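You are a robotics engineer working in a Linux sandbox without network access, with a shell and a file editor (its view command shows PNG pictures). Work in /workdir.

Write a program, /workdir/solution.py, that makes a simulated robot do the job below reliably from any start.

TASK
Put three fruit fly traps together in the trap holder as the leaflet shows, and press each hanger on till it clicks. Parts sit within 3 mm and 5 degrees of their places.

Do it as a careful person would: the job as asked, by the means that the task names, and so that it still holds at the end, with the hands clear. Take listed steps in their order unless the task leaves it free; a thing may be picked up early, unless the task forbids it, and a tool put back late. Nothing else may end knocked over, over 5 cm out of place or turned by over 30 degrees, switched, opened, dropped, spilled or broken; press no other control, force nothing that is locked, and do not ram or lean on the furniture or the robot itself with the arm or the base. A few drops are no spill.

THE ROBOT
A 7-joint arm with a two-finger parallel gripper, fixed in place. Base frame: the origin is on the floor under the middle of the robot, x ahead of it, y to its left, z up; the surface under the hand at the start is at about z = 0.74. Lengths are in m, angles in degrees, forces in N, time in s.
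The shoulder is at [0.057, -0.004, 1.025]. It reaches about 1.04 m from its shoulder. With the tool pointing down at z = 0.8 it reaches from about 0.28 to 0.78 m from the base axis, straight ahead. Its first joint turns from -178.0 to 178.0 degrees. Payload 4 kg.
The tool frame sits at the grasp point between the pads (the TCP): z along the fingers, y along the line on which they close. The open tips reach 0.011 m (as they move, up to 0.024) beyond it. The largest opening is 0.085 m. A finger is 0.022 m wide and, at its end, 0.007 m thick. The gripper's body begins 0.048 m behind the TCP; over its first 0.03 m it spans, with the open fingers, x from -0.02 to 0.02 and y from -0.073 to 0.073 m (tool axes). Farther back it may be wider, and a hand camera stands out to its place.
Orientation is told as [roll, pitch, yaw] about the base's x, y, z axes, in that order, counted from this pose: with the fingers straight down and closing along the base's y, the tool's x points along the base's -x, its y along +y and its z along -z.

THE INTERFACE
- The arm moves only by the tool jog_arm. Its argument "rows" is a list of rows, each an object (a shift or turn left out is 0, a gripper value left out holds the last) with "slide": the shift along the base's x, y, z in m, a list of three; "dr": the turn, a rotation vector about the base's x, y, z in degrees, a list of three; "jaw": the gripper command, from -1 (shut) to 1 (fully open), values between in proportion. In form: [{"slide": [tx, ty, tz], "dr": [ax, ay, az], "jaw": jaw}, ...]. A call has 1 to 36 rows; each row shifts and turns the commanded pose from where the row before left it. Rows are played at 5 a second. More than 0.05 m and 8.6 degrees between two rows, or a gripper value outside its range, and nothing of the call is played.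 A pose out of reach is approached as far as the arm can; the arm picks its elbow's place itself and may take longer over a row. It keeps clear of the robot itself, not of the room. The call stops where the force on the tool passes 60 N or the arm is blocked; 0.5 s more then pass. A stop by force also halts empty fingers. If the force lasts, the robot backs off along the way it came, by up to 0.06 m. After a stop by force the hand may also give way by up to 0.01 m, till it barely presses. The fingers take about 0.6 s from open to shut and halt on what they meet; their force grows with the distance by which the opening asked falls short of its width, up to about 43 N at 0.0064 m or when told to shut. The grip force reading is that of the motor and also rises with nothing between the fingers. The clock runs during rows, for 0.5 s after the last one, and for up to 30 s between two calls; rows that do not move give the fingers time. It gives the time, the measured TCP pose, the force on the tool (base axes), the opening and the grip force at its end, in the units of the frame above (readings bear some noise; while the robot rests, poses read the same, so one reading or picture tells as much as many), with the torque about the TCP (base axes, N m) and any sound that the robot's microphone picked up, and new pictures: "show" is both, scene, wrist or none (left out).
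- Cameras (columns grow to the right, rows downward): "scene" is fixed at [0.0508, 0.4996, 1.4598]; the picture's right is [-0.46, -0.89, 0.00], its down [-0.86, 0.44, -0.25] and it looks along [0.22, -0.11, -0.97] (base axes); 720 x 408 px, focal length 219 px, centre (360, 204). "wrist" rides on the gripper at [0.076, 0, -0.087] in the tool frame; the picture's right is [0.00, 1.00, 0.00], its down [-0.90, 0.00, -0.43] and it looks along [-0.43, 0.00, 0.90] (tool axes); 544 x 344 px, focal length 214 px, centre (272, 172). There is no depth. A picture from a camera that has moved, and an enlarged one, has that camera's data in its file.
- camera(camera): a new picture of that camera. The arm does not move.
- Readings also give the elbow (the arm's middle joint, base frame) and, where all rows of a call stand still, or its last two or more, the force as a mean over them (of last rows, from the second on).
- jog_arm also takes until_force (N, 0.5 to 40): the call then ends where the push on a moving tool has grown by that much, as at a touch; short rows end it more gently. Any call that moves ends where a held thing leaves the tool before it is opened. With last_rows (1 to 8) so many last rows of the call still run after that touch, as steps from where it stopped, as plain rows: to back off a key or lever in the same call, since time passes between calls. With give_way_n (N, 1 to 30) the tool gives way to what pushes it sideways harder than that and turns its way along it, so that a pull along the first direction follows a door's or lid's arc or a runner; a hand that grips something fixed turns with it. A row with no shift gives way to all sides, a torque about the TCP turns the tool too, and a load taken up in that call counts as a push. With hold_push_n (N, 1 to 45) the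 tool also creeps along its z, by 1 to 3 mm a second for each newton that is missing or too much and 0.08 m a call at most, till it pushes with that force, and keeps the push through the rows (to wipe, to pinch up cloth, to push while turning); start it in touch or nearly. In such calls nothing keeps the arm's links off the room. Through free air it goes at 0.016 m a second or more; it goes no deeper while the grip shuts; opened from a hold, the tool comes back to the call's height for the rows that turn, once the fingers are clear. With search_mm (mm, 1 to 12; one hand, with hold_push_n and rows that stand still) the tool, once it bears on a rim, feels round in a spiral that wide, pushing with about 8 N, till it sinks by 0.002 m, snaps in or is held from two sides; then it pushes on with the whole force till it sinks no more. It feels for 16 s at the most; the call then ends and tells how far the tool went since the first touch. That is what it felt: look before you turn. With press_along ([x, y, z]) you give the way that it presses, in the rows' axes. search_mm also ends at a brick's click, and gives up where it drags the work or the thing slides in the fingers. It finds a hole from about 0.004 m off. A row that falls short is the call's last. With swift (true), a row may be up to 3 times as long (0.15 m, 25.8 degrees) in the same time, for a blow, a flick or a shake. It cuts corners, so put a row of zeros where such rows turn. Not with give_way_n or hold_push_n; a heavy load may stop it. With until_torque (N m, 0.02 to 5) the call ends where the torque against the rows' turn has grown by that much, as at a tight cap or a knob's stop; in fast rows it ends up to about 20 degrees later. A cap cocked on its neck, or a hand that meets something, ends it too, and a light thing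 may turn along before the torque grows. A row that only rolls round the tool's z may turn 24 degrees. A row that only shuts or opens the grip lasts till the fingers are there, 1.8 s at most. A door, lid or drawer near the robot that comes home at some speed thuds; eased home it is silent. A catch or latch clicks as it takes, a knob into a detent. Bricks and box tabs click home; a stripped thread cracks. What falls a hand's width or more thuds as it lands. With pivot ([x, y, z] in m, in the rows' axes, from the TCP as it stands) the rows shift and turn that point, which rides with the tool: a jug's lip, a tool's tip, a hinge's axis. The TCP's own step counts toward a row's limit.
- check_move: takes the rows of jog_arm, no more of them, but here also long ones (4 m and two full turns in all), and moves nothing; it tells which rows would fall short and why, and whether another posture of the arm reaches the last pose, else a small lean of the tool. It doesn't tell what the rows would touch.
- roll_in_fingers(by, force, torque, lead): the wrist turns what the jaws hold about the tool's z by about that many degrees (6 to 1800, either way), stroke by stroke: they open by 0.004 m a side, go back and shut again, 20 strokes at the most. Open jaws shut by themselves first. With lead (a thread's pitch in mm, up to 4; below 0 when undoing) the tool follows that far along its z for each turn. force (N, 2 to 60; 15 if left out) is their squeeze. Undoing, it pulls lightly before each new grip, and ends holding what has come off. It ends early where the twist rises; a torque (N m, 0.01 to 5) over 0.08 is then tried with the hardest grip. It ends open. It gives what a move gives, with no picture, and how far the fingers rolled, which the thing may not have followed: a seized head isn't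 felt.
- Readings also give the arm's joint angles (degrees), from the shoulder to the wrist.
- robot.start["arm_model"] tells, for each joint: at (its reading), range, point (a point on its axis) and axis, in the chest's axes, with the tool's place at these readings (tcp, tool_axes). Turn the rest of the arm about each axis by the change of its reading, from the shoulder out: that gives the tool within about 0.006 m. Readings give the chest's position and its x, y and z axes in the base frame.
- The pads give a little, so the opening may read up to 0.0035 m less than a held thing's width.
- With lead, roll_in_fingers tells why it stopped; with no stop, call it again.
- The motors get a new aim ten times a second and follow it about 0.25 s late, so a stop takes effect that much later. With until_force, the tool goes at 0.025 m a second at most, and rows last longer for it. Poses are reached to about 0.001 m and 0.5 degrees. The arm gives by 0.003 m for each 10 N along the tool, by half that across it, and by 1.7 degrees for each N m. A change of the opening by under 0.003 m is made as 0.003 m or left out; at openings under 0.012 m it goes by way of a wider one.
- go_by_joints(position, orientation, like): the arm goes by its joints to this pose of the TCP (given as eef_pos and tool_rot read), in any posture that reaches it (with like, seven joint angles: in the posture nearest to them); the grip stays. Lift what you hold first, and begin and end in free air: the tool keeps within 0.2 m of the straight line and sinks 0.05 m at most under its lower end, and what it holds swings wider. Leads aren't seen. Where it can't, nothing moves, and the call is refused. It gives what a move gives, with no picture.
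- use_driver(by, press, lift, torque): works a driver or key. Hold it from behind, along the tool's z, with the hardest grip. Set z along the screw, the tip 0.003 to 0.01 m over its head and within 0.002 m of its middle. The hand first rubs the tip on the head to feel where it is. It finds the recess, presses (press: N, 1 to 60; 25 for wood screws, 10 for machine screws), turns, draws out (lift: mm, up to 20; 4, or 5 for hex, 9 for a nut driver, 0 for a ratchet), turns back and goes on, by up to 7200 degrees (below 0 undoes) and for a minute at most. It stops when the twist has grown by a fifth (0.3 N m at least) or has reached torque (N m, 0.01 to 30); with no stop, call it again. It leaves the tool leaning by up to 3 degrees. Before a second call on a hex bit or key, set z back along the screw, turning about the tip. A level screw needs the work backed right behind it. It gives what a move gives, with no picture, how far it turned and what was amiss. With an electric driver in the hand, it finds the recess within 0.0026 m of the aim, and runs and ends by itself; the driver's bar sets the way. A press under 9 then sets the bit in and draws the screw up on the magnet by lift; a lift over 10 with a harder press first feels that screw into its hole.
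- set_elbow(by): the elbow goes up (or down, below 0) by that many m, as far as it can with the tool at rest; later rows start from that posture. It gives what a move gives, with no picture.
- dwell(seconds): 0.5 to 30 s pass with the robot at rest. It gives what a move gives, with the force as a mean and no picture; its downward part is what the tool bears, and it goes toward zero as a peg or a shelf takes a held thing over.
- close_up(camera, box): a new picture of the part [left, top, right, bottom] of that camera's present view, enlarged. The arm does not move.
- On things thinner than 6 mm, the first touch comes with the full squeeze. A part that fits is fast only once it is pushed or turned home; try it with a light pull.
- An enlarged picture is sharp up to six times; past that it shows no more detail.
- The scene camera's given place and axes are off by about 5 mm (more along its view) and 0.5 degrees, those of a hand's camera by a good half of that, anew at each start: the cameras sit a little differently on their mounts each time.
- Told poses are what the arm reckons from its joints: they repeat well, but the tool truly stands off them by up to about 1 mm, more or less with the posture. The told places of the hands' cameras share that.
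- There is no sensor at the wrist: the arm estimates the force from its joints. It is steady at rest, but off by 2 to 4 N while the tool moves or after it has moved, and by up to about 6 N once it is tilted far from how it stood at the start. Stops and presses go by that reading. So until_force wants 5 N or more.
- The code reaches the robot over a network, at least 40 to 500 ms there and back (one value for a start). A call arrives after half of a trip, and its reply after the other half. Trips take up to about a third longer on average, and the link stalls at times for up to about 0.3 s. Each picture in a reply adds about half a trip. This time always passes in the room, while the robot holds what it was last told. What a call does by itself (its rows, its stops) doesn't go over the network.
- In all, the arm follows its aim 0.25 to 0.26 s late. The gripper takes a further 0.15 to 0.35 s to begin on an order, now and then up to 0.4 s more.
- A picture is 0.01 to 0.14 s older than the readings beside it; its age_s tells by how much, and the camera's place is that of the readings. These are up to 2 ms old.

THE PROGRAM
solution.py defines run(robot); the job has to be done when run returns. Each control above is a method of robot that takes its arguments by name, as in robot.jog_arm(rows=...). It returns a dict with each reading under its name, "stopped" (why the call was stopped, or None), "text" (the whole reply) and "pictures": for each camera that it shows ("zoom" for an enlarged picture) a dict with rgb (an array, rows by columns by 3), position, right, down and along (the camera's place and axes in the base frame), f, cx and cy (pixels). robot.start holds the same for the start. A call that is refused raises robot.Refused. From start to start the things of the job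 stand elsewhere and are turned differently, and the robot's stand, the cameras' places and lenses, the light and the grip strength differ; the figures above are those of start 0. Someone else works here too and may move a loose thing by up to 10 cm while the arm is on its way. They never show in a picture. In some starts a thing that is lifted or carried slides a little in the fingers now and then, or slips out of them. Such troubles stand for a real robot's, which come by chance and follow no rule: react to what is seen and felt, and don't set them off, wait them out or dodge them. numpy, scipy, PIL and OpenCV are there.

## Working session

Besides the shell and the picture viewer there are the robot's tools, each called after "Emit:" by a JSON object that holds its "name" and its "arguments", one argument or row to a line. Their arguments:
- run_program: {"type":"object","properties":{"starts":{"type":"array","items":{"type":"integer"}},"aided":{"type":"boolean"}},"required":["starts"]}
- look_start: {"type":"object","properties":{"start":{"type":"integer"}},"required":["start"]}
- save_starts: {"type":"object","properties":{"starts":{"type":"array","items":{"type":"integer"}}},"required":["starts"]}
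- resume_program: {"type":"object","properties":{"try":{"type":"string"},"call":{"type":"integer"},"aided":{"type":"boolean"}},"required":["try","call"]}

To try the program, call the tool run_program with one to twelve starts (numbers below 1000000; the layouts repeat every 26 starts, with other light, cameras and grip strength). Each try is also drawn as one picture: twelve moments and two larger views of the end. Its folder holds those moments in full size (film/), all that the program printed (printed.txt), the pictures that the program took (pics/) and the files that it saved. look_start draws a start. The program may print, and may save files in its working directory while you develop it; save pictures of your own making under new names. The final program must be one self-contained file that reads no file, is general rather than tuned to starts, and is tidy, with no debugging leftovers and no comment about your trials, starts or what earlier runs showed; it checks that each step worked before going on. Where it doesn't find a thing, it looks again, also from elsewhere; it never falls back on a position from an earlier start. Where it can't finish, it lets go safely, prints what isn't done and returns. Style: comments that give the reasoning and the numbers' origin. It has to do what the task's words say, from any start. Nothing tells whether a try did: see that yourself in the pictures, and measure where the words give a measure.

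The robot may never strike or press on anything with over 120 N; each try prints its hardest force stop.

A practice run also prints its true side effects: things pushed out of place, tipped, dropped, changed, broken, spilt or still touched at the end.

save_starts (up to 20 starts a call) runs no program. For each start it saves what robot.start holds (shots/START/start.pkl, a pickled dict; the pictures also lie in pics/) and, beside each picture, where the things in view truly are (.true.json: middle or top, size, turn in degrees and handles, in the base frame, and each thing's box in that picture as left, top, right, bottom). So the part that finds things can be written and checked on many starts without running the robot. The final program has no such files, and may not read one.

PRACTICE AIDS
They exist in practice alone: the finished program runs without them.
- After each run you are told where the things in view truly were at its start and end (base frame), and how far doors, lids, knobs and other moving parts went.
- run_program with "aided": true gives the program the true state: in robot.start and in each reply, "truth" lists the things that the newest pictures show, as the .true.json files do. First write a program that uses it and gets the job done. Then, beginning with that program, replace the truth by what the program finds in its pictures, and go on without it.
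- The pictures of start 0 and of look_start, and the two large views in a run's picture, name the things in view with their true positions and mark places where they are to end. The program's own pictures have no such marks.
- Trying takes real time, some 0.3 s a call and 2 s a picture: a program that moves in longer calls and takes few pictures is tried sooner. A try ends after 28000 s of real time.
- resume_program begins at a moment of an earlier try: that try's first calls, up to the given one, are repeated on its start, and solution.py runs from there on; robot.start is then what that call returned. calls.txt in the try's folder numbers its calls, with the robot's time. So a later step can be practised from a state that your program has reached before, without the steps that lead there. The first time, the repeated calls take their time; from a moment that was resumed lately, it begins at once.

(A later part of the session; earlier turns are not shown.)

```bash
cd /workdir && cat src/e_arm.py src/g_eyes.py
```

```text
# ---------------------------------------------------------------- the arm

class Arm:
    """Moves the hand and keeps track of the commanded pose.

    The arm sticks within about 1 mm of its aim and rows add up on the aim, not
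    on the measured pose.  So the aim is what is tracked here; it is taken anew
    from the readings only after a call that ended early or fell short.
    """
    ROW_STEP, ROW_TURN = 0.045, 8.0     # just under the interface's limits for a row
    MOST_SWING = 160                    # joint 7 ends at 175 from "camera away from the base"

    def __init__(self, robot):
        self.robot = robot
        self.jaw = 1.0
        self.catch = None       # true after a catch was heard to take, false after one was heard to let go
        self._read(robot.start)
        self.aim = self.pose
        model = robot.start['arm_model']
        points = np.array(model['point'] + [model['tcp']])
        chest = Frame(np.array(robot.start['chest position']), np.array(robot.start['chest axes']).T)
        self.shoulder = chest.out(points[1])
        self.upper, self.fore, self.wrist = (np.linalg.norm(points[b] - points[a])
                                             for a, b in ((1, 3), (3, 5), (5, 7)))

    def _read(self, reply):
        self.reply = reply
        axes = Rotation.from_euler('xyz', reply['tool_rot'], degrees=True).as_matrix() * [-1, 1, -1]
        self.pose = Pose.of(Frame(np.array(reply['eef_pos']), axes))
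        self.opening = reply['opening']
        self.push = reply['force'][2]
        for sound in re.findall('snap|click|pop', str(reply.get('heard'))):
            self.catch = sound != 'pop'

    # Paths run in cylinder coordinates round the shoulder, so that they neither
    # cut through the robot's column nor wind joint 7 past its end.

    def azimuth(self, point):
        return bearing(point - self.shoulder)

    def radius(self, point):
        return apart(point, self.shoulder)

    def swing(self, pose):
        """The hand's heading counted from straight outward: about joint 7's angle."""
        return wrap(pose.heading - self.azimuth(pose.tcp))

    def polar(self, radius, azimuth, z, swing, lean=0.0, roll=0.0):
        return Pose(at_height(self.shoulder + radius * level(azimuth), z), azimuth + swing, lean, roll)

    def path(self, start, goal, step=ROW_STEP, ease=False):
        """The poses after each row from start to goal."""
        a, b = (np.array([self.radius(p.tcp), self.azimuth(p.tcp), p.tcp[2], self.swing(p), p.lean, p.roll])
                for p in (start, goal))
        change = b - a
        change[1] = wrap(change[1])
        length = np.linalg.norm([change[0], np.radians(change[1]) * max(a[0], b[0]), change[2]])
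        angle = np.hypot(abs(change[1] + change[3]) + abs(change[5]), change[4]) + abs(change[5])
        count = max(1, int(np.ceil(max(length / step, angle / self.ROW_TURN) - 1e-6)))
        steps = np.ones(count)
        if ease and count > 1:
            steps = np.r_[0.4, steps[1:], 0.4, 0.2]
        return [self.polar(*(a + change * t)) for t in np.cumsum(steps) / steps.sum()]

    @staticmethod
    def rows(start, poses):
        """Rows through the poses, and the pose they end at: they are rounded so that no remainders add up."""
        rows, frame = [], start.frame
        for pose in poses:
            slide = np.round(pose.tcp - frame.origin, 4)
            dr = np.round(Rotation.from_matrix(pose.frame.axes @ frame.axes.T).as_rotvec(degrees=True), 1)
            frame = Frame(frame.origin + slide, rotvec(np.radians(dr)) @ frame.axes)
            rows.append({'slide': slide.tolist(), 'dr': dr.tolist()})
        return rows, Pose.of(frame)

    def strain(self, pose):
        """How near a pose is to the arm's limits, elbow up: 0 is easy, over 1 is out of reach."""
        finger = pose.frame.axis
        x, y, z = (pose.tcp - self.wrist * finger - self.shoulder).tolist()     # from the shoulder to the wrist
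        out, span = max(math.hypot(x, y), MM), math.hypot(x, y, z)
        dip = arccos((span ** 2 + self.fore ** 2 - self.upper ** 2) / (2 * span * self.fore))
        slope = math.atan2(z, out) - math.radians(dip)                          # of the forearm
        bend = arccos(math.cos(slope) * (finger[0] * x + finger[1] * y) / out + math.sin(slope) * finger[2])
        # Each limit with the distance from it at which it begins to count: the arm stretched out,
        # the elbow folded, the wrist over the shoulder, joint 6 and joint 7 at their ends.
        return max(0.0, 1 - (self.upper + self.fore - 0.004 - span) / 0.04, 1 - (span - 0.24) / 0.05,
                   1 - (out - 0.15) / 0.01, 1 - (113 - bend) / 12, 1 - (self.MOST_SWING - abs(self.swing(pose))) / 40)

    def play(self, poses, **options):
        """Plays rows through these poses; returns why it ended early, or None."""
        for first in range(0, len(poses), 36):
            rows, end = self.rows(self.aim, poses[first:first + 36])
            rows[0]['jaw'] = self.jaw
            try:
                self._read(self.robot.jog_arm(rows=rows, **options))
            except self.robot.Refused as refusal:
                return str(refusal)
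            reason = self.reply['stopped']
            if not reason and 'out of reach' in self.reply['text']:
                reason = 'out of reach'
            self.aim = self.pose if reason else end
            if reason:
                return reason
        return None

    def course(self, waypoints, step=ROW_STEP):
        """The poses after each row through the waypoints, easing off at each."""
        return [pose for ends in zip([self.aim, *waypoints], waypoints) for pose in self.path(*ends, step, ease=True)]

    def can_follow(self, waypoints):
        """Whether the arm gets through the waypoints from its present posture."""
        poses = self.course(waypoints)
        rows, _ = self.rows(self.aim, poses[::-(len(poses) // 36 + 1)][::-1])
        try:
            return 'would fall short' not in self.robot.check_move(rows=rows)['text']
        except self.robot.Refused:
            return True

    def move(self, *waypoints, step=ROW_STEP):
        """Goes through free air and comes to rest."""
        poses = self.course(waypoints, step)
        reason = self.play(poses + poses[-1:])
        if reason:
            raise Mishap(f'a free move ended early: {reason}')

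    def feel(self, goal, force, step=0.004):
        """Goes slowly to the goal; returns why it ended early (a touch), or None."""
        return self.play(self.path(self.aim, goal, step), until_force=force)

    def set_jaws(self, opening):
        """The command is in proportion to the opening; 5 rows cover its delay and travel."""
        jaw = float(np.clip(2 * opening / FULL_OPENING - 1, -1, 1))
        if jaw != self.jaw:
            self.jaw = jaw
            self.play([self.aim] * 5)

    def raise_elbow(self):
        """Turning the hand drags the elbow sideways, which uses up the wrist's range."""
        if abs(self.reply['joint angles'][2]) > 25:
            with contextlib.suppress(self.robot.Refused):
                self._read(self.robot.set_elbow(by=0.3))

    @property
    def flipped(self):
        """A leaning hand can take the wrist past straight, after which joints 5 and 7 are half a turn off."""
        twist, bend = self.reply['joint angles'][4:6]
        return bend < 0 and abs(twist) > 90

    def take_usual_posture(self, pose):
        """Goes to a pose by the joints, with the elbow up and the wrist bent down; false if that is refused."""
        angles = Rotation.from_matrix(pose.frame.axes * [-1, 1, -1]).as_euler('xyz', degrees=True)
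        usual = [self.azimuth(pose.tcp), 30, 0, 70, 0, 80, self.swing(pose)]
        try:
            self._read(self.robot.go_by_joints(position=pose.tcp.tolist(), orientation=angles.tolist(),
                                               like=[float(angle) for angle in usual]))
        except self.robot.Refused:
            return False
        self.aim = self.pose
        return True



# ---------------------------------------------------------------- looking round

class Eyes:
    """Takes the wrist camera round and keeps the scene up to date."""
    HIGH, LOW = 1.06, 0.98      # TCP heights for wide and for close looks; the traps reach 0.905
    # Quality of a fit.  Bare places get under 0.25, so FOUND will do where a part is expected.
    FOUND = 0.36
    # A part that leans on something gets up to about these if it is taken as resting on the table.
    SURE = {BOWL: 0.52, CAGE: 0.7, PLUG: 0.7, DOME: 0.44, HANGER: 0.6}
    # From afar the edges are less sharp, and shadows can pass for a dome or a hanger.
    SURE_AFAR = {BOWL: 0.5, CAGE: 0.5, PLUG: 0.5, DOME: 0.45, HANGER: 0.64}
    # The share of a part's edges that shows it to be in its seat.
    SEATED = {BOWL: 0.38, CAGE: 0.65, PLUG: 0.65, DOME: 0.47, HANGER: 0.7}

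    def __init__(self, robot, arm):
        self.robot, self.arm = robot, arm
        self.focal = robot.start['pictures']['wrist']['f']
        self.mount = np.zeros(6)
        self.scene = self.tint = None
        self.last_seen = {}     # for each kind of part, where one was last lost from the hand or from sight
        self.in_vain = collections.Counter()    # for each kind, the searches that ended with one still missing

    def look(self, point=None, half=None):
        """A wrist picture: the whole view, or enlarged to half a height of half round a point."""
        if point is None:
            picture = self.robot.camera(camera='wrist')['pictures']['wrist']
        else:
            local = (self.arm.pose.frame @ CAMERA).into(point)
            extent = np.clip(self.focal * half / local[2] / WRIST_SIZE[1], 1 / 12, 1 / 2) * WRIST_SIZE
            middle = np.clip(WRIST_SIZE / 2 + self.focal * local[:2] / local[2], extent, WRIST_SIZE - extent)
            box = np.round(np.r_[middle - extent, middle + extent]).astype(int).tolist()
            picture = self.robot.close_up(camera='wrist', box=box)['pictures']['zoom']
        return View(picture, self.arm.opening, self.mount)

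    def close_look(self, shape, place):
        return self.look(place, 0.035 + shape.height / 2.4)

    def way_to(self, goal, held):
        """Waypoints through free air; before the scene is known, all poses are above the parts."""
        way = self.scene.route(goal, self.arm.opening, held) if self.scene else [goal]
        if way is None:
            raise Mishap('no free way was found')
        return way

    def travel(self, goal, held=None):
        """Goes to a pose by a free way.  A flipped wrist is set right, but with a part in the hand only if need be."""
        arm = self.arm
        for _ in range(2):
            way = self.way_to(goal, held)
            if (arm.flipped and not held) or not arm.can_follow(way):
                self.unwind(held)
                way = self.way_to(goal, held)
            arm.move(*way, step=0.03 if held else Arm.ROW_STEP)
            if held or not arm.flipped:
                break
        arm.raise_elbow()

    def unwind(self, held):
        """Changes to the usual posture, high over the table's near side: the hand may swing by 0.2 m in that."""
        arm, aim = self.arm, self.arm.aim
        perch = functools.partial(arm.polar, 0.42, np.clip(arm.azimuth(aim.tcp), -70, 70), 1.08)
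        for turn_by, lean in itertools.product((0, 45, -45), (0, aim.lean)):
            with contextlib.suppress(Mishap):
                way = self.way_to(perch(np.clip(arm.swing(aim) + turn_by, -150, 150), lean), held)
                if arm.can_follow(way):
                    break
        else:
            return
        arm.move(*way, step=0.03)
        for swing, lean in itertools.product((arm.swing(arm.aim), 0, 45, -45), (0, 30)):
            if arm.take_usual_posture(perch(swing, lean)):
                break

    def look_from(self, pose, point=None, half=None):
        """A picture from a pose, or from as near to it as the arm got."""
        with contextlib.suppress(Mishap):
            self.travel(pose)
        return self.look(point, half)

    def inspect(self, shape, place, swing=None):
        """A close look at a place, with the camera 5 cm from straight above it."""
        arm = self.arm
        swing = math.copysign(80, arm.swing(arm.aim)) if swing is None else swing
        for radius in (0.64, 0.58, 0.52, 0.46):
            pose = arm.polar(np.clip(arm.radius(place), 0.34, radius), arm.azimuth(place), self.LOW, swing)
            pose = pose.shifted(-0.03 * level(pose.heading))
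            if hand_room(self.scene.fixed, pose.frame, arm.opening) > 0.025:
                break
        with contextlib.suppress(Mishap):
            self.travel(pose)
        return self.close_look(shape, place)

    def circle(self, shape, place):
        """Close looks at a place from above it and from 12 cm to its sides and its front."""
        arm = self.arm
        radius, views = np.clip(arm.radius(place), 0.4, 0.6), []
        for nearer, aside, swing in ((0, -0.05, -90), (0.15, 0, 0), (0.05, 0, 0), (0, 0.05, 90)):
            azimuth = arm.azimuth(place) + math.degrees(aside / radius)
            pose = arm.polar(max(radius - nearer, 0.33), azimuth, self.LOW, swing)
            if nearer > 0.1:
                pose = replace(pose, lean=25)       # or the place would lie beyond the picture's top
            views.append(self.look_from(pose, at_height(place, TABLE + 0.045), 0.055 + shape.height / 2.4))
        return views

    def sweep(self, azimuths, radius=0.52):
        """Wide views from high above, begun at the nearer end."""
        arm, azimuths = self.arm, np.clip(azimuths, -97, 97)    # farther round stands the robot's own mast
        if abs(azimuths[-1] - arm.azimuth(arm.aim.tcp)) < abs(azimuths[0] - arm.azimuth(arm.aim.tcp)):
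            azimuths = azimuths[::-1]
        swing = math.copysign(90, arm.swing(arm.aim))
        return [self.look_from(arm.polar(radius, azimuth, self.HIGH, swing)) for azimuth in azimuths]

    def sweep_table(self, holder, shift=0, radius=0.52):
        """Six views 22 degrees apart cover the table, 0.6 m to either side of the holder."""
        return self.sweep(self.arm.azimuth(holder.origin) + shift + np.arange(-55, 56, 22), radius)

    def holder_guesses(self):
        """Where the start's pictures show the holder, and then a sweep round the robot."""
        pictures = self.robot.start['pictures']
        yield find_holder(View(pictures['scene']))
        yield find_holder(View(pictures['wrist'], self.arm.opening))
        for azimuth in (0, 35, 70, -35, -70):
            yield find_holder(self.sweep([azimuth])[0])

    def explore(self):
        """Finds the holder, the camera's mount, the table, the leaflet and the parts."""
        arm = self.arm
        for guess in self.holder_guesses():
            if guess is None:
                continue
            wide, close = self.sweep_table(guess), []
            side = math.copysign(1, arm.swing(arm.aim))
            for along, swing, z in ((-0.1, 120, 0.93), (0.1, 40, 0.98), (-0.1, -40, 0.98), (0.1, -120, 0.93)):
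                over = guess.out([along, 0, 0])
                pose = arm.polar(min(arm.radius(over), 0.62), arm.azimuth(over), z, side * swing)
                close.append(self.look_from(pose, guess.out([0.62 * along, 0, 0.02]), 0.09))
            mount, holder, found = calibrate(close, guess)
            if found > 0.6:
                break
        else:
            raise Failure('the holder was not found')
        self.mount = mount
        for view in wide:
            view.remount(mount)
        self.tint = table_tint(wide, holder)
        self.scene = Scene(arm, holder, find_leaflet(wide, self.tint, holder), find_table(wide, self.tint, holder))
        self.take_stock(wide, untouched=True)
        if self.scene.missing():
            self.survey()

    def survey(self):
        """Looks the table over anew; while a part is missing, also from other places."""
        for shift, radius in ((0, 0.52), (11, 0.42), (-8, 0.62)):
            views = self.sweep_table(self.scene.holder, shift, radius)
            self.take_stock(views)
            for shape in self.sought():
                self.hunt(shape, views)
            if not self.sought():
                break
        self.in_vain.update(self.sought())

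    def sought(self):
        """The missing kinds that have not been given up after two searches."""
        return [shape for shape in self.scene.missing() if self.in_vain[shape] < 2]

    def colours(self, views, shape):
        """For each view, what looks like this kind of part and is none of those that are known."""
        colours = [evidence(view, shape, self.tint) for view in views]
        for (view, colour), thing in itertools.product(zip(views, colours), self.scene.things()):
            if thing.shape is shape:
                colour[cv2.dilate(view.silhouette(shape, thing.frame).astype(np.uint8), np.ones((3, 3))) > 0] = 0
        return colours

    def take_stock(self, views, untouched=False):
        """Lists the parts that rest on the table, tall ones first.

        A part that may have fallen can lie anyhow, so each one in a new place gets a close look.
        """
        scene = self.scene
        before, scene.loose = scene.loose, []
        doubtful = []
        for shape in (BOWL, DOME, CAGE, PLUG, HANGER):
            unsure = []
            colours = [evidence(view, shape, self.tint) for view in views]
            for place in likely_places(views, colours, shape, scene.holder, lambda at: scene.vacant(at, shape)):
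                if shape not in scene.missing():
                    break
                view = max(views, key=lambda v: v.shows(place + 0.02 * np.r_[np.eye(3), -np.eye(3)]).mean()
                           + 0.3 * abs(unit(place - v.camera.origin)[2]))
                known = [old for old in before if old.shape is shape and apart(old.middle, place) < 0.015]
                # Parts are laid out upright, and hangers on their side.
                tilt = known[0].frame.tilt if known else 90 if shape is HANGER else 0
                thing, quality = self.identify(view, shape, place, tilt)
                unmoved = known and known[0].resting and apart(known[0].middle, thing.middle) < 4 * MM
                if (unmoved and quality > self.FOUND) or (untouched and quality > self.SURE_AFAR[shape]):
                    self.enlist(thing)
                else:
                    unsure.append((quality, place))
            doubtful += [(shape, place) for _, place in sorted(unsure, key=lambda pair: -pair[0])[:5]]
        for shape, place in doubtful:
            if shape in scene.missing() and scene.vacant(place, shape):
                thing, quality = self.identify(self.inspect(shape, place), shape, place, 0, any_way=True)
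                if quality > self.SURE[shape]:
                    self.enlist(thing)

    def hunt(self, shape, views):
        """Looks for a part that has fallen into its seat, or lies on or against something."""
        scene = self.scene
        for ring in range(3):
            if scene.due(ring) is shape and shape in scene.missing():
                self.admit(self.inspect(shape, scene.seat(shape, ring).out(shape.middle)), shape, ring)
        places = likely_places(views, self.colours(views, shape), shape, scene.holder, scene.on_table)[:3]
        if shape in self.last_seen:
            places.insert(0 if shape.clear else 1, self.last_seen[shape])
        for place in places:
            if shape in scene.missing():
                close = self.circle(shape, place)
                fits = [fit for fit in locate(close, self.colours(close, shape), shape, place)
                        if fit[1] > self.FOUND and scene.possible(Thing(shape, fit[0]))]
                if fits:
                    thing = Thing(shape, best_of(fits)[0])
                    if not any(scene.count_in(thing, ring) for ring in range(3)):
                        scene.loose.append(thing)

    def enlist(self, thing):
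        if self.scene.possible(thing):
            self.scene.loose.append(thing)

    def identify(self, view, shape, place, tilt, any_way=False):
        """Fits a part that rests near a place at about this tilt, or in any way; returns it and the quality."""
        colour = evidence(view, shape, self.tint)
        rests = sorted(shape.rests, key=lambda rest: abs(rest[0] - tilt))[:None if any_way else 1]
        frame, quality = best_of([recognise(view, colour, shape, place, rest) for rest in rests])
        return Thing(shape, frame), quality

    def confirm(self, thing):
        """Measures a loose part anew from where the hand is; false if it is no longer there."""
        shape = thing.shape
        view = self.close_look(shape, thing.middle)
        colour = evidence(view, shape, self.tint)
        if thing.resting:
            seen, quality = self.identify(view, shape, thing.middle, thing.frame.tilt, any_way=True)
            frame, as_before = settle(view, colour, shape, thing.frame)
            # Some views leave it open which way a part lies; then what is known of it stands.
            frame, quality = (seen.frame, quality) if quality > as_before + 0.04 else (frame, as_before)
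        else:
            fit = refine([view], shape, thing.frame, np.eye(3), (1.5, 1.5, 0.5, 1, 1, 1))
            frame, quality = judge([view], [colour], shape, *fit)
        as_expected = apart(frame.out(shape.middle), thing.middle) < 4 * MM and abs(frame.tilt - thing.frame.tilt) < 5
        thing.frame = frame
        return quality > (self.FOUND - 0.06 if as_expected else self.SURE[shape])

    def measure_stem(self, bowl):
        """Places a bowl in its ring anew by its stem's top, since threading may nudge it; false if that is not seen."""
        view = self.look(bowl.frame.out((BOWL.height - 0.01) * UP), 0.03)
        nudged = search([view], STEM, [bowl.frame], lattice(FLAT, 4 * MM, 0.5 * MM), MM)[0]
        stayed, moved = (refine([view], STEM, frame, np.eye(3), (1.5, 1.5, 0.3, 0, 0, 0))
                         for frame in (bowl.frame, nudged))
        stem, found = moved if moved[1] > stayed[1] + 0.15 else stayed
        if found > 0.45:
            bowl.frame = Frame(at_height(stem.origin, bowl.frame.origin[2]), bowl.frame.axes)
        return found > 0.45

    def measure_eye(self, frame):
        """A hanger's frame, turned about its axis till its eye fits a much enlarged picture."""
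        view = self.look(frame.out(EYE.middle), 0.018)
        frames = [frame.spun(spin) for spin in range(-24, 25, 2)]
        best = search([view], EYE, frames, lattice(frame.axes.T, 1.25 * MM, 0.4 * MM), 0.4 * MM)[0]
        best, _ = refine([view], EYE, best, best.axes, (0.5, 0.5, 0.5, 0, 0, 4), (0.6, 0.5, 0.4))
        return Frame(frame.origin, best.axes)

    def admit(self, view, shape, ring):
        """Counts a part to a trap if the view shows it in its seat there."""
        seat = self.scene.seat(shape, ring)
        # A bowl has 4 mm of play in its ring and the others 1 mm on the stem, where they may have stuck higher up.
        frames = [seat.spun(spin) for spin in spins(shape, 15)]
        frame = search([view], shape, frames, lattice(FLAT, (4 if shape is BOWL else 3) * MM, 0.5 * MM), MM)[0]
        freedom = (2, 2, 0.5) if shape is BOWL else (1, 1, 1.5)
        frame, found = refine([view], shape, frame, np.eye(3), freedom + (0, 0, 8 if shape is HANGER else 0))
        _, quality = judge([view], [evidence(view, shape, self.tint)], shape, frame, found)
        if found < self.SEATED[shape] or quality < self.FOUND:
            return False
        return self.scene.count_in(Thing(shape, self.measure_eye(frame) if shape is HANGER else frame), ring)
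```

```bash
cd /workdir && ls -t runs | head -20 && cat src/a_geom.py && sed -n 1,60p dev/kin.py
```

```text
034_start21
033_start21
033_start13
033_start20
033_start14
033_start15
033_start18
033_start22
033_start24
033_start19
033_start23
033_start17
033_start16
032_start1
032_start8
032_start3
031_start141
031_start139
031_start133
031_start138
"""Put three fruit fly traps together in the trap holder.

The leaflet's order is: the three bowls into the rings, then onto each bowl's
stem a lure cage (open side up), a lure plug, a dome and last a hanger, whose
eye lies along the holder and which is pressed on till it clicks.

Everything is found with the wrist camera, by fitting the outlines of the
parts to the edges in its pictures.  Lengths are in m and angles in degrees
unless a name or comment says otherwise.
"""
import collections
import contextlib
import functools
import itertools
import math
import re
from dataclasses import dataclass, replace

import cv2
import numpy as np
from scipy.optimize import least_squares
from scipy.spatial import ConvexHull, cKDTree
from scipy.spatial.transform import Rotation

MM = 1e-3
UP = np.array([0.0, 0.0, 1.0])
FLAT = np.eye(3)[:2]            # the two level directions
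TABLE = 0.74                    # height of the table top, from the task


class Failure(Exception):
    """A step that could not be done."""


class Mishap(Exception):
    """Something went otherwise than planned; after a fresh look the step can be tried anew."""


# ---------------------------------------------------------------- geometry

def unit(v):
    return v / np.maximum(np.linalg.norm(v, axis=-1, keepdims=True), 1e-12)


@functools.lru_cache(maxsize=512)
def turn(axis, angle):
    """Rotation matrix about 'x', 'y' or 'z'."""
    i, j = {'x': (1, 2), 'y': (2, 0), 'z': (0, 1)}[axis]
    matrix, cos, sin = np.eye(3), math.cos(math.radians(angle)), math.sin(math.radians(angle))
    matrix[i, i], matrix[i, j], matrix[j, i], matrix[j, j] = cos, -sin, sin, cos
    return matrix


def rotvec(vector):
    """Rotation matrix of a rotation vector in radians."""
    return Rotation.from_rotvec(vector).as_matrix()


def wrap(angle, period=360.0):
    return (angle + period / 2) % period - period / 2


def arccos(value):
    return math.degrees(math.acos(max(-1.0, min(1.0, value))))


def bearing(v):
    return math.degrees(math.atan2(v[1], v[0]))


def level(angle):
    """Level unit vector with this bearing."""
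    return turn('z', angle)[:, 0]


def apart(a, b):
    """Distance of two points seen from above."""
    return math.hypot(a[0] - b[0], a[1] - b[1])


def at_height(point, z):
    return np.array([point[0], point[1], z])


def lattice(directions, reach, step):
    """Shifts of up to reach along each of the directions."""
    ticks = np.arange(-int(reach / step), int(reach / step) + 1) * step
    return np.array(list(itertools.product(ticks, repeat=len(directions)))) @ np.array(directions)


@dataclass(frozen=True)
class Frame:
    """A rigid placement: an origin, and axes as the columns of a matrix."""
    origin: np.ndarray
    axes: np.ndarray

    def out(self, points):
        return np.asarray(points) @ self.axes.T + self.origin

    def into(self, points):
        return (np.asarray(points) - self.origin) @ self.axes

    def __matmul__(self, other):
        return Frame(self.out(other.origin), self.axes @ other.axes)

    def inverse(self):
        return Frame(-self.origin @ self.axes, self.axes.T)

    def shifted(self, by):
        return Frame(self.origin + by, self.axes)

    def turned(self, rotation, pivot):
        return Frame(pivot + rotation @ (self.origin - pivot), rotation @ self.axes)

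    def spun(self, angle):
        """Turned about its own z."""
        return Frame(self.origin, self.axes @ turn('z', angle))

    @property
    def axis(self):
        return self.axes[:, 2]

    @property
    def tilt(self):
        return arccos(self.axes[2, 2])


ORIGIN = Frame(np.zeros(3), np.eye(3))


@dataclass(frozen=True)
class Pose:
    """A pose of the hand.

    heading: bearing of the camera's side of the hand (the tool's x);
    lean:    the fingers point toward the heading by this much;
    roll:    the fingers point to the left of the heading by this much.
    """
    tcp: np.ndarray
    heading: float
    lean: float = 0.0
    roll: float = 0.0

    def frame(self):
        axes = turn('z', self.heading) @ turn('x', self.roll) @ turn('y', -self.lean)
        return Frame(self.tcp, axes * [1, -1, -1])

    @staticmethod
    def of(frame):
        x, y, z = frame.axes.T.tolist()
        return Pose(frame.origin, bearing(y) + 90, bearing([-z[2], x[2]]), arccos(y[2]) - 90)

    def shifted(self, by):
        return Pose(self.tcp + by, self.heading, self.lean, self.roll)

    def backed(self, by):
        """The pose drawn back along the fingers."""
        return self.shifted(-by * self.frame.axis)

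"""Kinematic dry run of the planner with perfect sight. usage: kin.py first count p_fallen"""
from lib import *
import traceback, time, io, contextlib
St = pickle.load(open('/workdir/shots/0/start.pkl', 'rb'))
L = pickle.load(open('/workdir/dev/layouts.pkl', 'rb'))
class Refused(Exception): pass
class R:
    start = St; Refused = Refused
    def __init__(s): s.t = 0; s.o = .085; s.worst = 0; s.minroom = 1
    def check_move(s, rows): assert len(rows) <= 36; return {'text': ''}
    def jog_arm(s, rows, **k):
        j = s.job; f = j.arm.aim.frame
        for r in rows:
            f = Frame(f.origin + r['slide'], rotvec(np.radians(r['dr'])) @ f.axes); s.t += .2 if 'until_force' not in k else max(.2, np.linalg.norm(r['slide']) / .025)
            P = Pose.of(f); st = j.arm.strain(P)
            if st > s.worst and s.t > 8: s.worst = st; s.where = ([x.name for x in traceback.extract_stack()][-6:-2], f'r{j.arm.radius(P.tcp):.2f} z{P.tcp[2]:.2f} sw{j.arm.swing(P):.0f} l{P.lean:.0f} ro{P.roll:.0f}')
        s.t += .8; jaw = rows[0]['jaw']; s.o = (jaw + 1) / 2 * .085 if jaw > -1 else s.width
        return dict(St, eef_pos=f.origin, tool_rot=Rotation.from_matrix(f.axes * [-1, 1, -1]).as_euler('xyz', degrees=True), opening=s.o, stopped=None, text='', force=[0, 0, 0], **{'joint angles': [0] * 7})
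class E(Eyes):
    def confirm(s, t): return True
    def measure_eye(s, f): return f
    def measure_stem(s, b): return True
    def close_look(s, *a): return None
    def look(s, *a): return None
    def explore(s): pass
    def survey(s):
        pass
        for t in s.job.lost:
            if t not in s.scene.loose: s.scene.loose.append(t)
        s.job.lost = []
    def admit(s, v, shape, ring): s.scene.traps[ring].append(Thing(shape, s.scene.seat(shape, ring))); return True
class J(Job):
    def __init__(s, r): super().__init__(r); s.edges = []
    def gauge(s): pass
    def press(s): s.arm.catch = True
    def grip(s, t, p):
        s.arm.robot.width = p.hold.width; h = p.hold
        s.log.append(f"{h.shape.name} at{s.scene.holder.into(t.middle)[:2] * 100} tilt{t.frame.tilt:.0f} hd{wrap(bearing(t.frame.axis) - bearing(s.scene.holder.axes[:, 0])):.0f} c{p.cost:.2f} p{h.pitch} tw{h.twist} pl{h.play * 1e3:.0f} h{h.height * 1e3:.1f} i{h.inset * 1e3:.0f} take(sw{s.arm.swing(p.take):.0f} l{p.take.lean:.0f} r{p.take.roll:.0f}) leave(sw{s.arm.swing(p.leave):.0f} l{p.leave.lean:.0f}) to{s.scene.holder.into(p.target.frame.origin) * 100} tilt{p.target.frame.tilt:.0f}")
        s.costs.append(p.cost); s.edges += [round(100 * inside(s.scene.outline, p.target.frame.origin))] * bool(p.target.frame.origin[2] < TABLE + .0119 or p.target.frame.tilt > 5); super().grip(t, p)
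S.refine = lambda views, shape, frame, *a: (frame, 1.0)
def gap(a, b): return cKDTree(a).query(b)[0].min()
def layout(rng, arm, fallen):
    d = list(L.values())[rng.integers(len(L))]; sc = scene_of(d, arm); sc.loose = []
    pool = [(Frame(*e['holder']).into(f[0])) for e in L.values() for _, f in e['loose']]
    for shape in (BOWL, DOME, CAGE, PLUG, HANGER):
        for _ in range(3):
            down = rng.random() < fallen
            while True:
                p = sc.holder.out(pool[rng.integers(len(pool))] + np.r_[rng.normal(0, .03, 2), 0])
                if down and rng.random() < .6: p = sc.holder.out([rng.uniform(-.25, .25), rng.uniform(-.15, .15), 0])
                rest = shape.rests[rng.integers(len(shape.rests)) if down else int(shape is HANGER)]
                t = Thing(shape, resting_frame(shape, p, rest, rng.uniform(0, 360), rng.uniform(0, 180)))
                others = np.concatenate([o.points for o in sc.loose] + [sc.fixed])
                if sc.vacant(t.middle, shape) and inside(sc.outline, t.points).min() > .01 and .27 < arm.radius(t.middle) < .86 and abs(arm.azimuth(t.middle)) < 97 and gap(others[:, :2], t.points[:, :2]) > .002 and (down or not sc.loose or gap(others[:-len(sc.fixed), :2], t.points[:, :2]) > GAP): break
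            sc.loose.append(t)
    return sc
GAP = .02
def one(seed, fallen, verbose=False):
    rng = np.random.default_rng(seed); r = R(); j = r.job = J(r); j.eyes = E(r, j.arm); j.eyes.job = j; j.log, j.costs, j.mishaps, j.lost = [], [], 0, []
    sc = j.eyes.scene = layout(rng, j.arm, fallen); t0 = time.process_time(); out = io.StringIO()
```

```bash
cd /workdir && cat src/d_find.py && ls dev
```

```text
# ---------------------------------------------------------------- finding things

def ring_frames(holder):
    return [holder @ Frame(np.array([k * RING_PITCH, 0, 0]), np.eye(3)) for k in (-1, 0, 1)]


def find_holder(view):
    """The holder's frame (x along it, y away from the robot) in a wide picture, or None.

    In a plan view it is three dark rings in a row, each round a warm-coloured middle.
    """
    cell = 0.003
    grid = np.stack(np.meshgrid(np.arange(-0.9, 0.9, cell), np.arange(-0.9, 0.9, cell), TABLE + 0.02), -1)[:, :, 0]
    plan = view.sample(np.log(view.rgb.astype(np.float32) + 12), view.project(grid))
    red, warmth = plan[..., 0], plan[..., 0] - plan[..., 2]
    ticks = np.arange(-14, 15) * cell
    radius, angle = np.hypot(*np.meshgrid(ticks, ticks)), np.arctan2(*np.meshgrid(ticks, ticks))

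    def mean(image, region):
        return cv2.filter2D(image, -1, (region / region.sum()).astype(np.float32))

    band, sector = np.abs(radius - 0.0355) < 0.003, np.floor(angle / (np.pi / 4)) % 8
    lightest = np.max([mean(red, band & (sector == k)) for k in range(8)], axis=0)
    ring = np.minimum(mean(red, radius < 0.02) - lightest, 2 * mean(warmth, radius < 0.02))
    ring = cv2.dilate(ring * view.shows(grid), np.ones((3, 3), np.uint8))
    best, holder = 0.15, None       # the wood is about twice as light as the rings: 0.7
    for heading in range(0, 180, 2):
        dx, dy = np.round(level(heading)[:2] * RING_PITCH / cell).astype(int)
        row = np.minimum(ring, np.minimum(np.roll(ring, (dy, dx), (0, 1)), np.roll(ring, (-dy, -dx), (0, 1))))
        if row.max() > best:
            best, middle = row.max(), at_height(grid.reshape(-1, 3)[row.argmax()], TABLE)
            holder = Frame(middle, turn('z', heading if level(heading + 90) @ middle > 0 else heading + 180))
    return holder


def calibrate(views, holder):
    """The camera's mount and the holder's frame from views of the rings at several headings.

    A mount error turns with the hand and the holder does not, which tells the two
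    apart.  Returns the mount, the holder and the share of the rings' edges found.
    """
    tops = [RING.circle(r, z, 3 * MM) for r, z in RING.profile[1:]]
    points = np.concatenate([ring.out(p) for ring in ring_frames(ORIGIN) for p, _ in tops])
    tangents = np.concatenate([t for _ in range(3) for _, t in tops])
    # The told mount is good to about 3 mm and 0.3 degrees; the holder is free.
    sigma = np.r_[[3 * MM] * 3, [np.radians(0.3)] * 3, 0.05, 0.05, 0.2]

    def placed(x):
        for view in views:
            view.remount((x * sigma)[:6])
        dx, dy, angle = (x * sigma)[6:]
        return Frame(holder.origin + [dx, dy, 0], rotvec(angle * UP) @ holder.axes)

    def misfit(x, matches):
        world = placed(x).out(points)
        return np.concatenate([x] + [((view.project(world[keep]) - target) * normals).sum(1)
                                     for view, (keep, target, normals) in zip(views, matches)])

    # First each ring is found in each view by itself, then all edges are fitted together.
    own = [[refine([view], RING, search([view], RING, [ring], lattice(FLAT, 0.02, MM), MM)[0], np.eye(3),
                   (5, 5, 2, 0, 0, 0))[0] for ring in ring_frames(holder)] for view in views]
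    world = [np.concatenate([ring.out(p) for ring in rings for p, _ in tops]) for rings in own]
    x, found = np.zeros(9), 0.0
    for softness in (4.0, 1.0, 0.5):
        matches, shares = [], []
        for view, spots in zip(views, world):
            pixels = view.project(spots)
            normals = unit(view.project(spots + 0.1 * MM * tangents @ holder.axes.T) - pixels)[:, ::-1] * [1, -1]
            offset, strength = view.match(pixels, normals, 2)
            seen = view.shows(spots)
            keep = seen & (strength > 0)
            matches.append((keep, (pixels + offset[:, None] * normals)[keep], normals[keep]))
            shares.append(np.sum(keep & (np.abs(offset) < 0.8)) / max(seen.sum(), 1))
        x = least_squares(misfit, x, args=(matches,), loss='cauchy', f_scale=softness).x
        world, found = [placed(x).out(points)] * len(views), float(np.mean(shares))
    return (x * sigma)[:6], placed(x), found


def plan_grid(holder, z, cell):
    """Points at the height z over the work area: 0.7 m to either side of the holder."""
    u, v = np.meshgrid(np.arange(-0.7, 0.7, cell), np.arange(-0.4, 0.4, cell))
    return holder.out(np.dstack([u, v, 0 * u + z - TABLE]))


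def plan_view(views, images, grid):
    """The mean of the views' images on a grid of points, and where any view shows it."""
    total, weight = 0.0, 0.0
    for view, image in zip(views, images):
        seen = view.shows(grid) * np.abs(unit(grid - view.camera.origin)[..., 2]) ** 4
        total, weight = total + seen * view.sample(image, view.project(grid)), weight + seen
    return (total / np.maximum(weight, 1e-6)).astype(np.float32), weight > 0


def table_tint(views, holder):
    """The table's colour (logarithmic), against which all colours are judged."""
    grid = plan_grid(holder, TABLE, 0.01)
    local = holder.into(grid)
    near = (np.abs(local[..., 0]) < 0.4) & (np.abs(local[..., 1] + 0.03) < 0.18)
    colours = np.concatenate([view.sample(view.log, view.project(grid))[near & view.shows(grid)] for view in views])
    return np.median(colours - colours.mean(axis=1, keepdims=True), axis=0)


def ramp(value, low, high):
    return np.clip((value - low) / (high - low), 0, 1).astype(np.float32)


def find_table(views, tint, holder):
    """The table top's outline as lines (nx, ny, c): nx x + ny y + c is negative inside."""
    grid = plan_grid(holder, TABLE, 0.005)
    local = holder.into(grid)
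    near = (np.abs(local[..., 0]) < 0.4) & (np.abs(local[..., 1] + 0.03) < 0.18)
    images = []
    for view in views:
        r, g, b = np.moveaxis(cv2.GaussianBlur(view.log, (0, 0), 1.5) - tint, 2, 0)
        sample = view.sample(g.astype(np.float32), view.project(grid))[near & view.shows(grid)]
        usual = np.median(sample if len(sample) > 50 else g)
        # Floor and wall are warmer by 0.15 or more; the robot's stand is far darker.
        images.append((1 - ramp(np.abs(r - b), 0.05, 0.11)) * ramp(g - usual, -0.8, -0.5))
    alike, _ = plan_view(views, images, grid)
    top = cv2.morphologyEx((alike > 0.6).astype(np.uint8), cv2.MORPH_OPEN, np.ones((7, 7), np.uint8))
    _, labels = cv2.connectedComponents(top)
    counts = np.bincount(labels[near & (labels > 0)], minlength=2)
    pieces = np.isin(labels, np.flatnonzero(counts > 200))
    if not pieces.any():
        raise Failure('the table top was not recognised')
    return ConvexHull(grid[pieces][:, :2]).equations


def inside(outline, points):
    """How far points lie inside an outline."""
    return -(np.asarray(points)[..., :2] @ outline[:, :2].T + outline[:, 2]).max(axis=-1)


def evidence(view, shape, tint):
    """For each pixel, how much it looks like this kind of part (0 to 1).

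    The limits lie midway between the parts' colours and the holder's wood.
    """
    r, g, b = np.moveaxis(view.log - tint, 2, 0)
    colours = {BOWL: ramp(np.minimum(r, g) - b, 0.6, 1.0),
               CAGE: ramp(g - np.maximum(r, b), 0.1, 0.3),
               PLUG: ramp(r - np.maximum(g, b), 0.45, 0.7)}
    if shape in colours:
        return colours[shape]
    # The hanger is darker, and the dome lighter, than the 12 cm of table round it.
    light = np.maximum(np.maximum(r, g), b).astype(np.float32)
    middle = view.on_level(view.size / 2, TABLE)
    shrink = max(1.0, 0.12 * view.scale(middle) / 31)
    small = cv2.resize(light, None, fx=1 / shrink, fy=1 / shrink, interpolation=cv2.INTER_AREA)
    ground = cv2.medianBlur(np.clip(small * 40, 0, 255).astype(np.uint8), 31).astype(np.float32) / 40
    contrast = light - cv2.resize(ground, tuple(view.size.tolist()))
    plain = (1 - np.max(list(colours.values()), axis=0)) * (1 - ramp(r - b, 0.35, 0.55))
    return plain * (ramp(-contrast, 0.15, 0.45) if shape is HANGER else ramp(contrast, 0.0, 0.15))


def peaks(image, grid, spacing, least, most):
    """The strongest places of a plan view, at least spacing apart."""
    image, places = image.copy(), []
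    while len(places) < most and image.max() > least:
        place = grid.reshape(-1, 3)[image.argmax()]
        image[np.linalg.norm(grid - place, axis=2) < spacing] = -1
        places.append(place)
    return places


def likely_places(views, colours, shape, holder, allowed):
    """Where the pictures show a patch of the part's colour and size, strongest first."""
    cell = 0.003
    grid = plan_grid(holder, TABLE + min(shape.height / 2, 0.035), cell)
    image = plan_view(views, colours, grid)[0] * allowed(grid)
    size = shape.radius / cell
    patch = cv2.GaussianBlur(image, (0, 0), 0.6 * size) - cv2.GaussianBlur(image, (0, 0), 1.5 * size)
    return peaks(patch, grid, 1.7 * shape.radius, 0.03 if shape is DOME else 0.08, 10)


def spins(shape, step):
    """The turns about its own axis in which a part looks different."""
    return range(0, 180, step) if shape is HANGER else (0,)


def resting_frame(shape, place, rest, heading, spin=0):
    """The frame of a part that rests in this way with its middle over place."""
    tilt, height = rest
    axes = turn('z', heading) @ turn('y', tilt) @ turn('z', spin)
    return Frame(at_height(place - axes @ shape.middle, TABLE + height), axes)


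def agreement(view, shape, frame, colour):
    """How well the part's silhouette covers its colour in the picture (0 to 1)."""
    within, free = view.silhouette(shape, frame), ~view.hand_mask()
    width = 2 * max(1, int(0.2 * shape.radius * view.scale(frame.origin))) + 1
    around = (cv2.dilate(within.astype(np.uint8), np.ones((width, width), np.uint8)) > 0) & ~within
    if (within & free).sum() < 20 or (around & free).sum() < 10:
        return 0.0
    share = max(0.0, colour[within & free].mean() - 0.7 * colour[around & free].mean())
    if shape is HANGER:     # its cap looks alike from both ends, so the top of its small eye counts extra
        wire = shape.wire(2 * MM)[0]
        top = view.project(frame.out(wire[wire[:, 2] > shape.height - 5 * MM]))
        share *= 0.5 + 0.5 * ramp(view.sample(colour, top[None]).mean(), 0.1, 0.5)
    return float(share)


def judge(views, colours, shape, frame, found):
    """The frame with the quality of its fit (0 to 1), from edges found, their sharpness and the colour."""
    edges = found * np.mean([scan(view, shape, frame, np.zeros((1, 3)), 0.3 * MM) for view in views])
    if shape.clear:     # it has no colour, but mutes what is behind it: a bowl's chroma falls from 1.1 to 0.15
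        chroma = np.concatenate([np.ptp(view.log[view.silhouette(shape, frame)], axis=1) for view in views] + [[1]])
        return frame, float(np.sqrt(edges) * (1 - ramp(chroma, 0.3, 0.6).mean()))
    match = np.mean([agreement(view, shape, frame, colour) for view, colour in zip(views, colours)])
    return frame, float(np.cbrt(edges * match))


def best_of(fits):
    return max(fits, key=lambda fit: fit[1])


def settle(view, colour, shape, frame):
    """Fits a part that rests on the table from a frame close to its own; returns the frame and the quality."""
    spin = 25 if shape is HANGER else 0
    if abs(wrap(frame.tilt, 180)) < 5:
        basis, freedom = np.eye(3), (5, 5, 0.4, 0, 0, spin)
    else:
        ahead = level(bearing(frame.axis))
        basis = np.c_[ahead, np.cross(UP, ahead), UP]
        freedom = 5, 5, 0.4, spin, 0 if abs(frame.tilt - 90) < 5 else 2, 12
    return judge([view], [colour], shape, *refine([view], shape, frame, basis, freedom))


def recognise(view, colour, shape, place, rest):
    """The best frame of a part that rests near place in this way, and the quality of the fit."""
    step = max(1.5 * MM, shape.radius / 16)
    shifts = lattice(FLAT, max(0.01, 0.4 * shape.radius), step)
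    if rest[0] % 180 == 0:
        frames = [resting_frame(shape, place, rest, 0, spin) for spin in spins(shape, 15)]
        return settle(view, colour, shape, search([view], shape, frames, shifts, step)[0])
    fits = []
    # A lying part looks much alike end for end, so each quarter of the headings gets its own fit.
    for headings in np.arange(0, 360, 5 if shape is BOWL else 15).reshape(4, -1):
        frames = [resting_frame(shape, place, rest, heading, spin)
                  for heading in headings for spin in spins(shape, 45)]
        fits.append(settle(view, colour, shape, search([view], shape, frames, shifts, step)[0]))
    # Seen end on, its heading and distance show only in fine detail, so the best fit is searched round.
    frame = best_of(fits)[0]
    frames = [frame.turned(turn('z', angle), frame.out(shape.middle)) for angle in np.arange(-12, 12.1, 1.5)]
    fits.append(settle(view, colour, shape, search([view], shape, frames, lattice(FLAT, 3 * step, step / 3), MM)[0]))
    return best_of(fits)


def locate(views, colours, shape, place):
    """Fits of a part that lies anyhow within 5 cm of place and 13 cm of the table, from several views."""
    step = shape.radius / 7
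    across, up = np.arange(-0.05, 0.05, step), np.arange(0.5 * shape.radius, 0.13, step)
    middles = np.stack(np.meshgrid(across, across, up), -1).reshape(-1, len(up), 3) + at_height(place, TABLE)
    merit = np.zeros(middles.shape[:2])
    if not shape.clear:     # its middle is where all views show its colour
        merit = sum(view.sample(cv2.GaussianBlur(colour, (0, 0), 0.5 * shape.radius * view.scale(place)),
                                view.project(middles)) for view, colour in zip(views, colours))
    middles = middles.reshape(-1, 3)[np.argsort(-merit.ravel())[:None if shape.clear else 1000]]
    centre = middles.mean(axis=0)
    turns = [turn('z', heading) @ turn('y', tilt) @ turn('z', spin) for tilt in range(0, 181, 15)
             for heading in np.linspace(0, 360, int(23 * math.sin(math.radians(tilt))) + 1, endpoint=False)
             for spin in spins(shape, 60)]
    frames = search(views, shape, [Frame(centre - axes @ shape.middle, axes) for axes in turns], middles - centre, step)
    fits = []
    for frame in frames[:10]:
        tips = np.radians(lattice(frame.axes.T[:2], 10, 5))
        near = [frame.turned(rotvec(tip), frame.out(shape.middle)) for tip in tips]
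        frame = search(views, shape, near, lattice(np.eye(3), step, step / 2), step / 2)[0]
        freedom = 3, 3, 3, 8, 8, 30 if shape is HANGER else 0
        fits.append(judge(views, colours, shape, *refine(views, shape, frame, frame.axes, freedom)))
    return fits


def find_leaflet(views, tint, holder):
    """The frame of the leaflet's front foot (y to its back): where warm paper begins behind the holder."""
    cell = 0.005
    grid = plan_grid(holder, TABLE + 0.015, cell)
    paper, _ = plan_view(views, [ramp((view.log - tint) @ [1, 0, -1], 0.06, 0.16) for view in views], grid)
    behind = holder.into(grid)[..., 1] > BOARD[1] + 0.03
    u, v = np.meshgrid(np.arange(-55, 56) * cell, np.arange(-20, 21) * cell)
    best, leaflet = 0.4, None
    for angle in range(-14, 15):
        along, back, _ = np.moveaxis(np.dstack([u, v, 0 * u]) @ turn('z', angle), 2, 0)
        face = (np.abs(along) < LEAFLET_HALF_WIDTH) & (back > 0.005) & (back < 0.035)
        front = (np.abs(along) < LEAFLET_HALF_WIDTH) & (back < 0) & (back > -0.025)
        ends = (np.abs(np.abs(along) - LEAFLET_HALF_WIDTH - 0.025) < 0.015) & (np.abs(back - 0.015) < 0.015)
        kernel = face / face.sum() - 0.7 * front / front.sum() - 0.3 * ends / ends.sum()
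        score = cv2.filter2D(paper, -1, kernel.astype(np.float32)) * behind
        if score.max() > best:
            best = score.max()
            leaflet = Frame(at_height(grid.reshape(-1, 3)[score.argmax()], TABLE), turn('z', angle) @ holder.axes)
    return leaflet

D0.pkl
D10.pkl
D2.pkl
D3.pkl
D5.pkl
D6.pkl
D8.pkl
cal1.py
cal2.py
cal3.py
draw.py
hand.py
hook.py
kin.py
kin2.py
layouts.pkl
lib.py
log.txt
meas.py
mount1.npy
t1.py
t2.py
t3.py
t4.py
t5.py
t6.py
t7.py
t_collect.py
t_dome.py
t_flip.py
t_flip2.py
t_grip.py
t_mast.py
t_press.py
t_push.py
t_snatch.py
t_watch.py
u1.py
u10.py
u11.py
u12.py
u13.py
u14.py
u15.py
u16.py
u2.py
u20.py
u21.py
u22.py
u23.py
u3.py
u4.py
u5.py
u6.py
u7.py
u8.py
u9.py
```

```bash
cd /workdir && sed -n 60,200p dev/kin.py; echo ------; cat dev/kin2.py; echo -----; cat dev/u16.py; echo ----; ls runs/033_start21 runs/034_start21 runs/033_start20; cat runs/033_start20/printed.txt; cat runs/033_start21/printed.txt
```

```text
    sc = j.eyes.scene = layout(rng, j.arm, fallen); t0 = time.process_time(); out = io.StringIO()
    with contextlib.redirect_stdout(out): j.do(); j.finish()
    text = out.getvalue().strip(); ok = 'All three' in text
    print(seed, 'OK' if ok else 'FAIL', f'grips {len(j.log)} mishaps {j.mishaps} maxcost {max(j.costs):.1f} t{r.t:.0f} cpu{time.process_time() - t0:.0f} strain{r.worst:.2f} edges {j.edges}', r.where if r.worst > 1.02 else '', '' if ok and not j.mishaps else text.replace('\n', ' | ')[:300], flush=True)
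    if not ok: print('    left', [(t.shape.name, (sc.holder.into(t.middle)[:2] * 100).round(1).tolist(), round(t.frame.tilt), round(wrap(bearing(t.frame.axis) - bearing(sc.holder.axes[:, 0]))), round(j.arm.radius(t.middle), 2)) for t in sc.loose][:6], 'leaflet', sc.holder.into(sc.leaflet.origin)[:2] * 100)
    if verbose: print('\n'.join(j.log))
    return j
if __name__ == '__main__':
    a, n, fallen = int(sys.argv[1]), int(sys.argv[2]), float(sys.argv[3])
    for seed in range(a, a + n): one(seed, fallen, n == 1)
------
"""dry run: the last part of a kind lies dropped close to the holder while the traps are built up to its step"""
from kin import *
def drop(seed, verbose=False):
    rng = np.random.default_rng(seed); r = R(); j = r.job = J(r); j.eyes = E(r, j.arm); j.eyes.job = j; j.log, j.costs, j.mishaps, j.lost = [], [], 0, []
    sc = j.eyes.scene = layout(rng, j.arm, 0); shape = (BOWL, CAGE, PLUG, DOME, HANGER, HANGER, HANGER)[seed % 7]; ring = int(rng.choice([1, 2, 2])); step = ORDER.index(shape)
    for k, s in enumerate(ORDER[:step + 1]):
        for g in range(3 if k < step else ring):
            sc.loose.remove(next(t for t in sc.loose if t.shape is s)); sc.traps[g].append(Thing(s, sc.seat(s, g)))
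    j.clicked = [shape is HANGER and g < ring for g in range(3)]
    sc.loose.remove(next(t for t in sc.loose if t.shape is shape))
    while True:
        p = sc.holder.out([(ring - 1) * .125 + rng.normal(0, .025), rng.choice([-1, -1, -1, 1]) * (.106 + rng.normal(0, .025)), 0])
        t = Thing(shape, resting_frame(shape, p, shape.rests[rng.integers(len(shape.rests))], rng.uniform(0, 360), rng.uniform(0, 180)))
        others = np.concatenate([o.points for o in sc.loose] + [sc.fixed])
        if sc.vacant(t.middle, shape) and gap(others[:, :2], t.points[:, :2]) > .001: break
    sc.loose.append(t); desc = f'{shape.name} ring{ring} at{(sc.holder.into(t.middle)[:2] * 100).round(1)} tilt{t.frame.tilt:.0f} hd{wrap(bearing(t.frame.axis) - bearing(sc.holder.axes[:, 0])):.0f} r{j.arm.radius(t.middle):.2f}'
    t0 = time.process_time(); out = io.StringIO()
    with contextlib.redirect_stdout(out):
        for g in range(3): j.persist(j.build, shape, g)
    text = out.getvalue().strip(); ok = all(len(tr) > step for tr in sc.traps)
    print(seed, 'OK' if ok else 'FAIL', desc, f'grips {len(j.log)} mishaps {j.mishaps} maxcost {max(j.costs or [0]):.1f} cpu{time.process_time() - t0:.0f}', '' if ok and not j.mishaps else text.replace('\n', ' | ')[:120], flush=True)
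    if verbose: print('\n'.join(j.log))
if __name__ == '__main__':
    a, n = int(sys.argv[1]), int(sys.argv[2])
    for seed in range(a, a + n): drop(seed, n == 1)
-----
from lib import *
import os
for run in sorted(os.listdir('/workdir/runs')):
    if run[:3] not in ('024', '025', '029') or not os.path.exists(f'/workdir/runs/{run}/V.pkl'): continue
    V, d = views(run); 
    if not d['scene']: continue
    sc = scene_of(d['scene']); L = open(f'/workdir/runs/{run}/log.txt').read().split('\n'); shape = None; last = 0
    spots = []
    for i, l in enumerate(L):
        m = re.search(r' v(\d+)', l)
        if m: last = max(last, int(m.group(1)))
        if ' grip ' in l and '#' in l:
            shape = l.split('grip ')[1].split()[0]; to = np.fromstring(re.search(r'to\[(.*?)\]', l).group(1), sep=' ') / 100
            if to[2] < .011 + .001 and abs(to[1]) > .03 or abs(to[0]) > .2: spots.append(round(100 * inside(sc.outline, sc.holder.out(to))))
            g = l; vg = last
        if ('INJECTED DROP' in l) or ('stop=stopped' in l and 'held thing left' in l):
            at = sc.holder.out(np.fromstring(re.search(r' at\[(.*?)\]', l).group(1), sep=' ') / 100)
            before = [np.array(t['centre']) for n in V if n <= vg for t in V[n][3] or [] if shape in t['name']]
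            after = {tuple(t['centre']) + (t['tilt'],) for n in V if last + 1 < n <= last + 7 for t in V[n][3] or [] if shape in t['name']}
            new = [a for a in after if not before or min(np.linalg.norm(b - a[:3]) for b in before[-60:]) > .006]
            print(run, 'inj' if 'INJ' in l else 'NAT', shape, f'z{(at[2] - TABLE) * 100:.0f} edge{inside(sc.outline, at) * 100:.0f}', [(round(apart(a, at) * 100), a[3]) for a in new][:2])
    print('   ', run, 'spots from edge', spots)
----
runs/033_start20:
calls.txt
film
film.png
pics
printed.txt
solution.py

runs/033_start21:
calls.txt
film
film.png
pics
printed.txt
solution.py

runs/034_start21:
calls.txt
film
film.png
pics
printed.txt
solution.py
Looking again, since a free move ended early: stopped in row 2: the arm was blocked (forearm on something outside); the commanded pose is now the measured one.
All three traps are together, and each hanger has clicked.
Looking again, since a free move ended early: stopped in row 18: the held thing left the tool; the commanded pose is now the measured one.
Looking again, since no further plug was found.
Leaving a step undone, since no further plug was found.
Looking again, since a free move ended early: stopped in row 7: the held thing left the tool; the commanded pose is now the measured one.
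Looking again, since a free move ended early: stopped in row 11: the held thing left the tool; the commanded pose is now the measured one.
Trap 3 is not done: it lacks its plug, dome, hanger.
```

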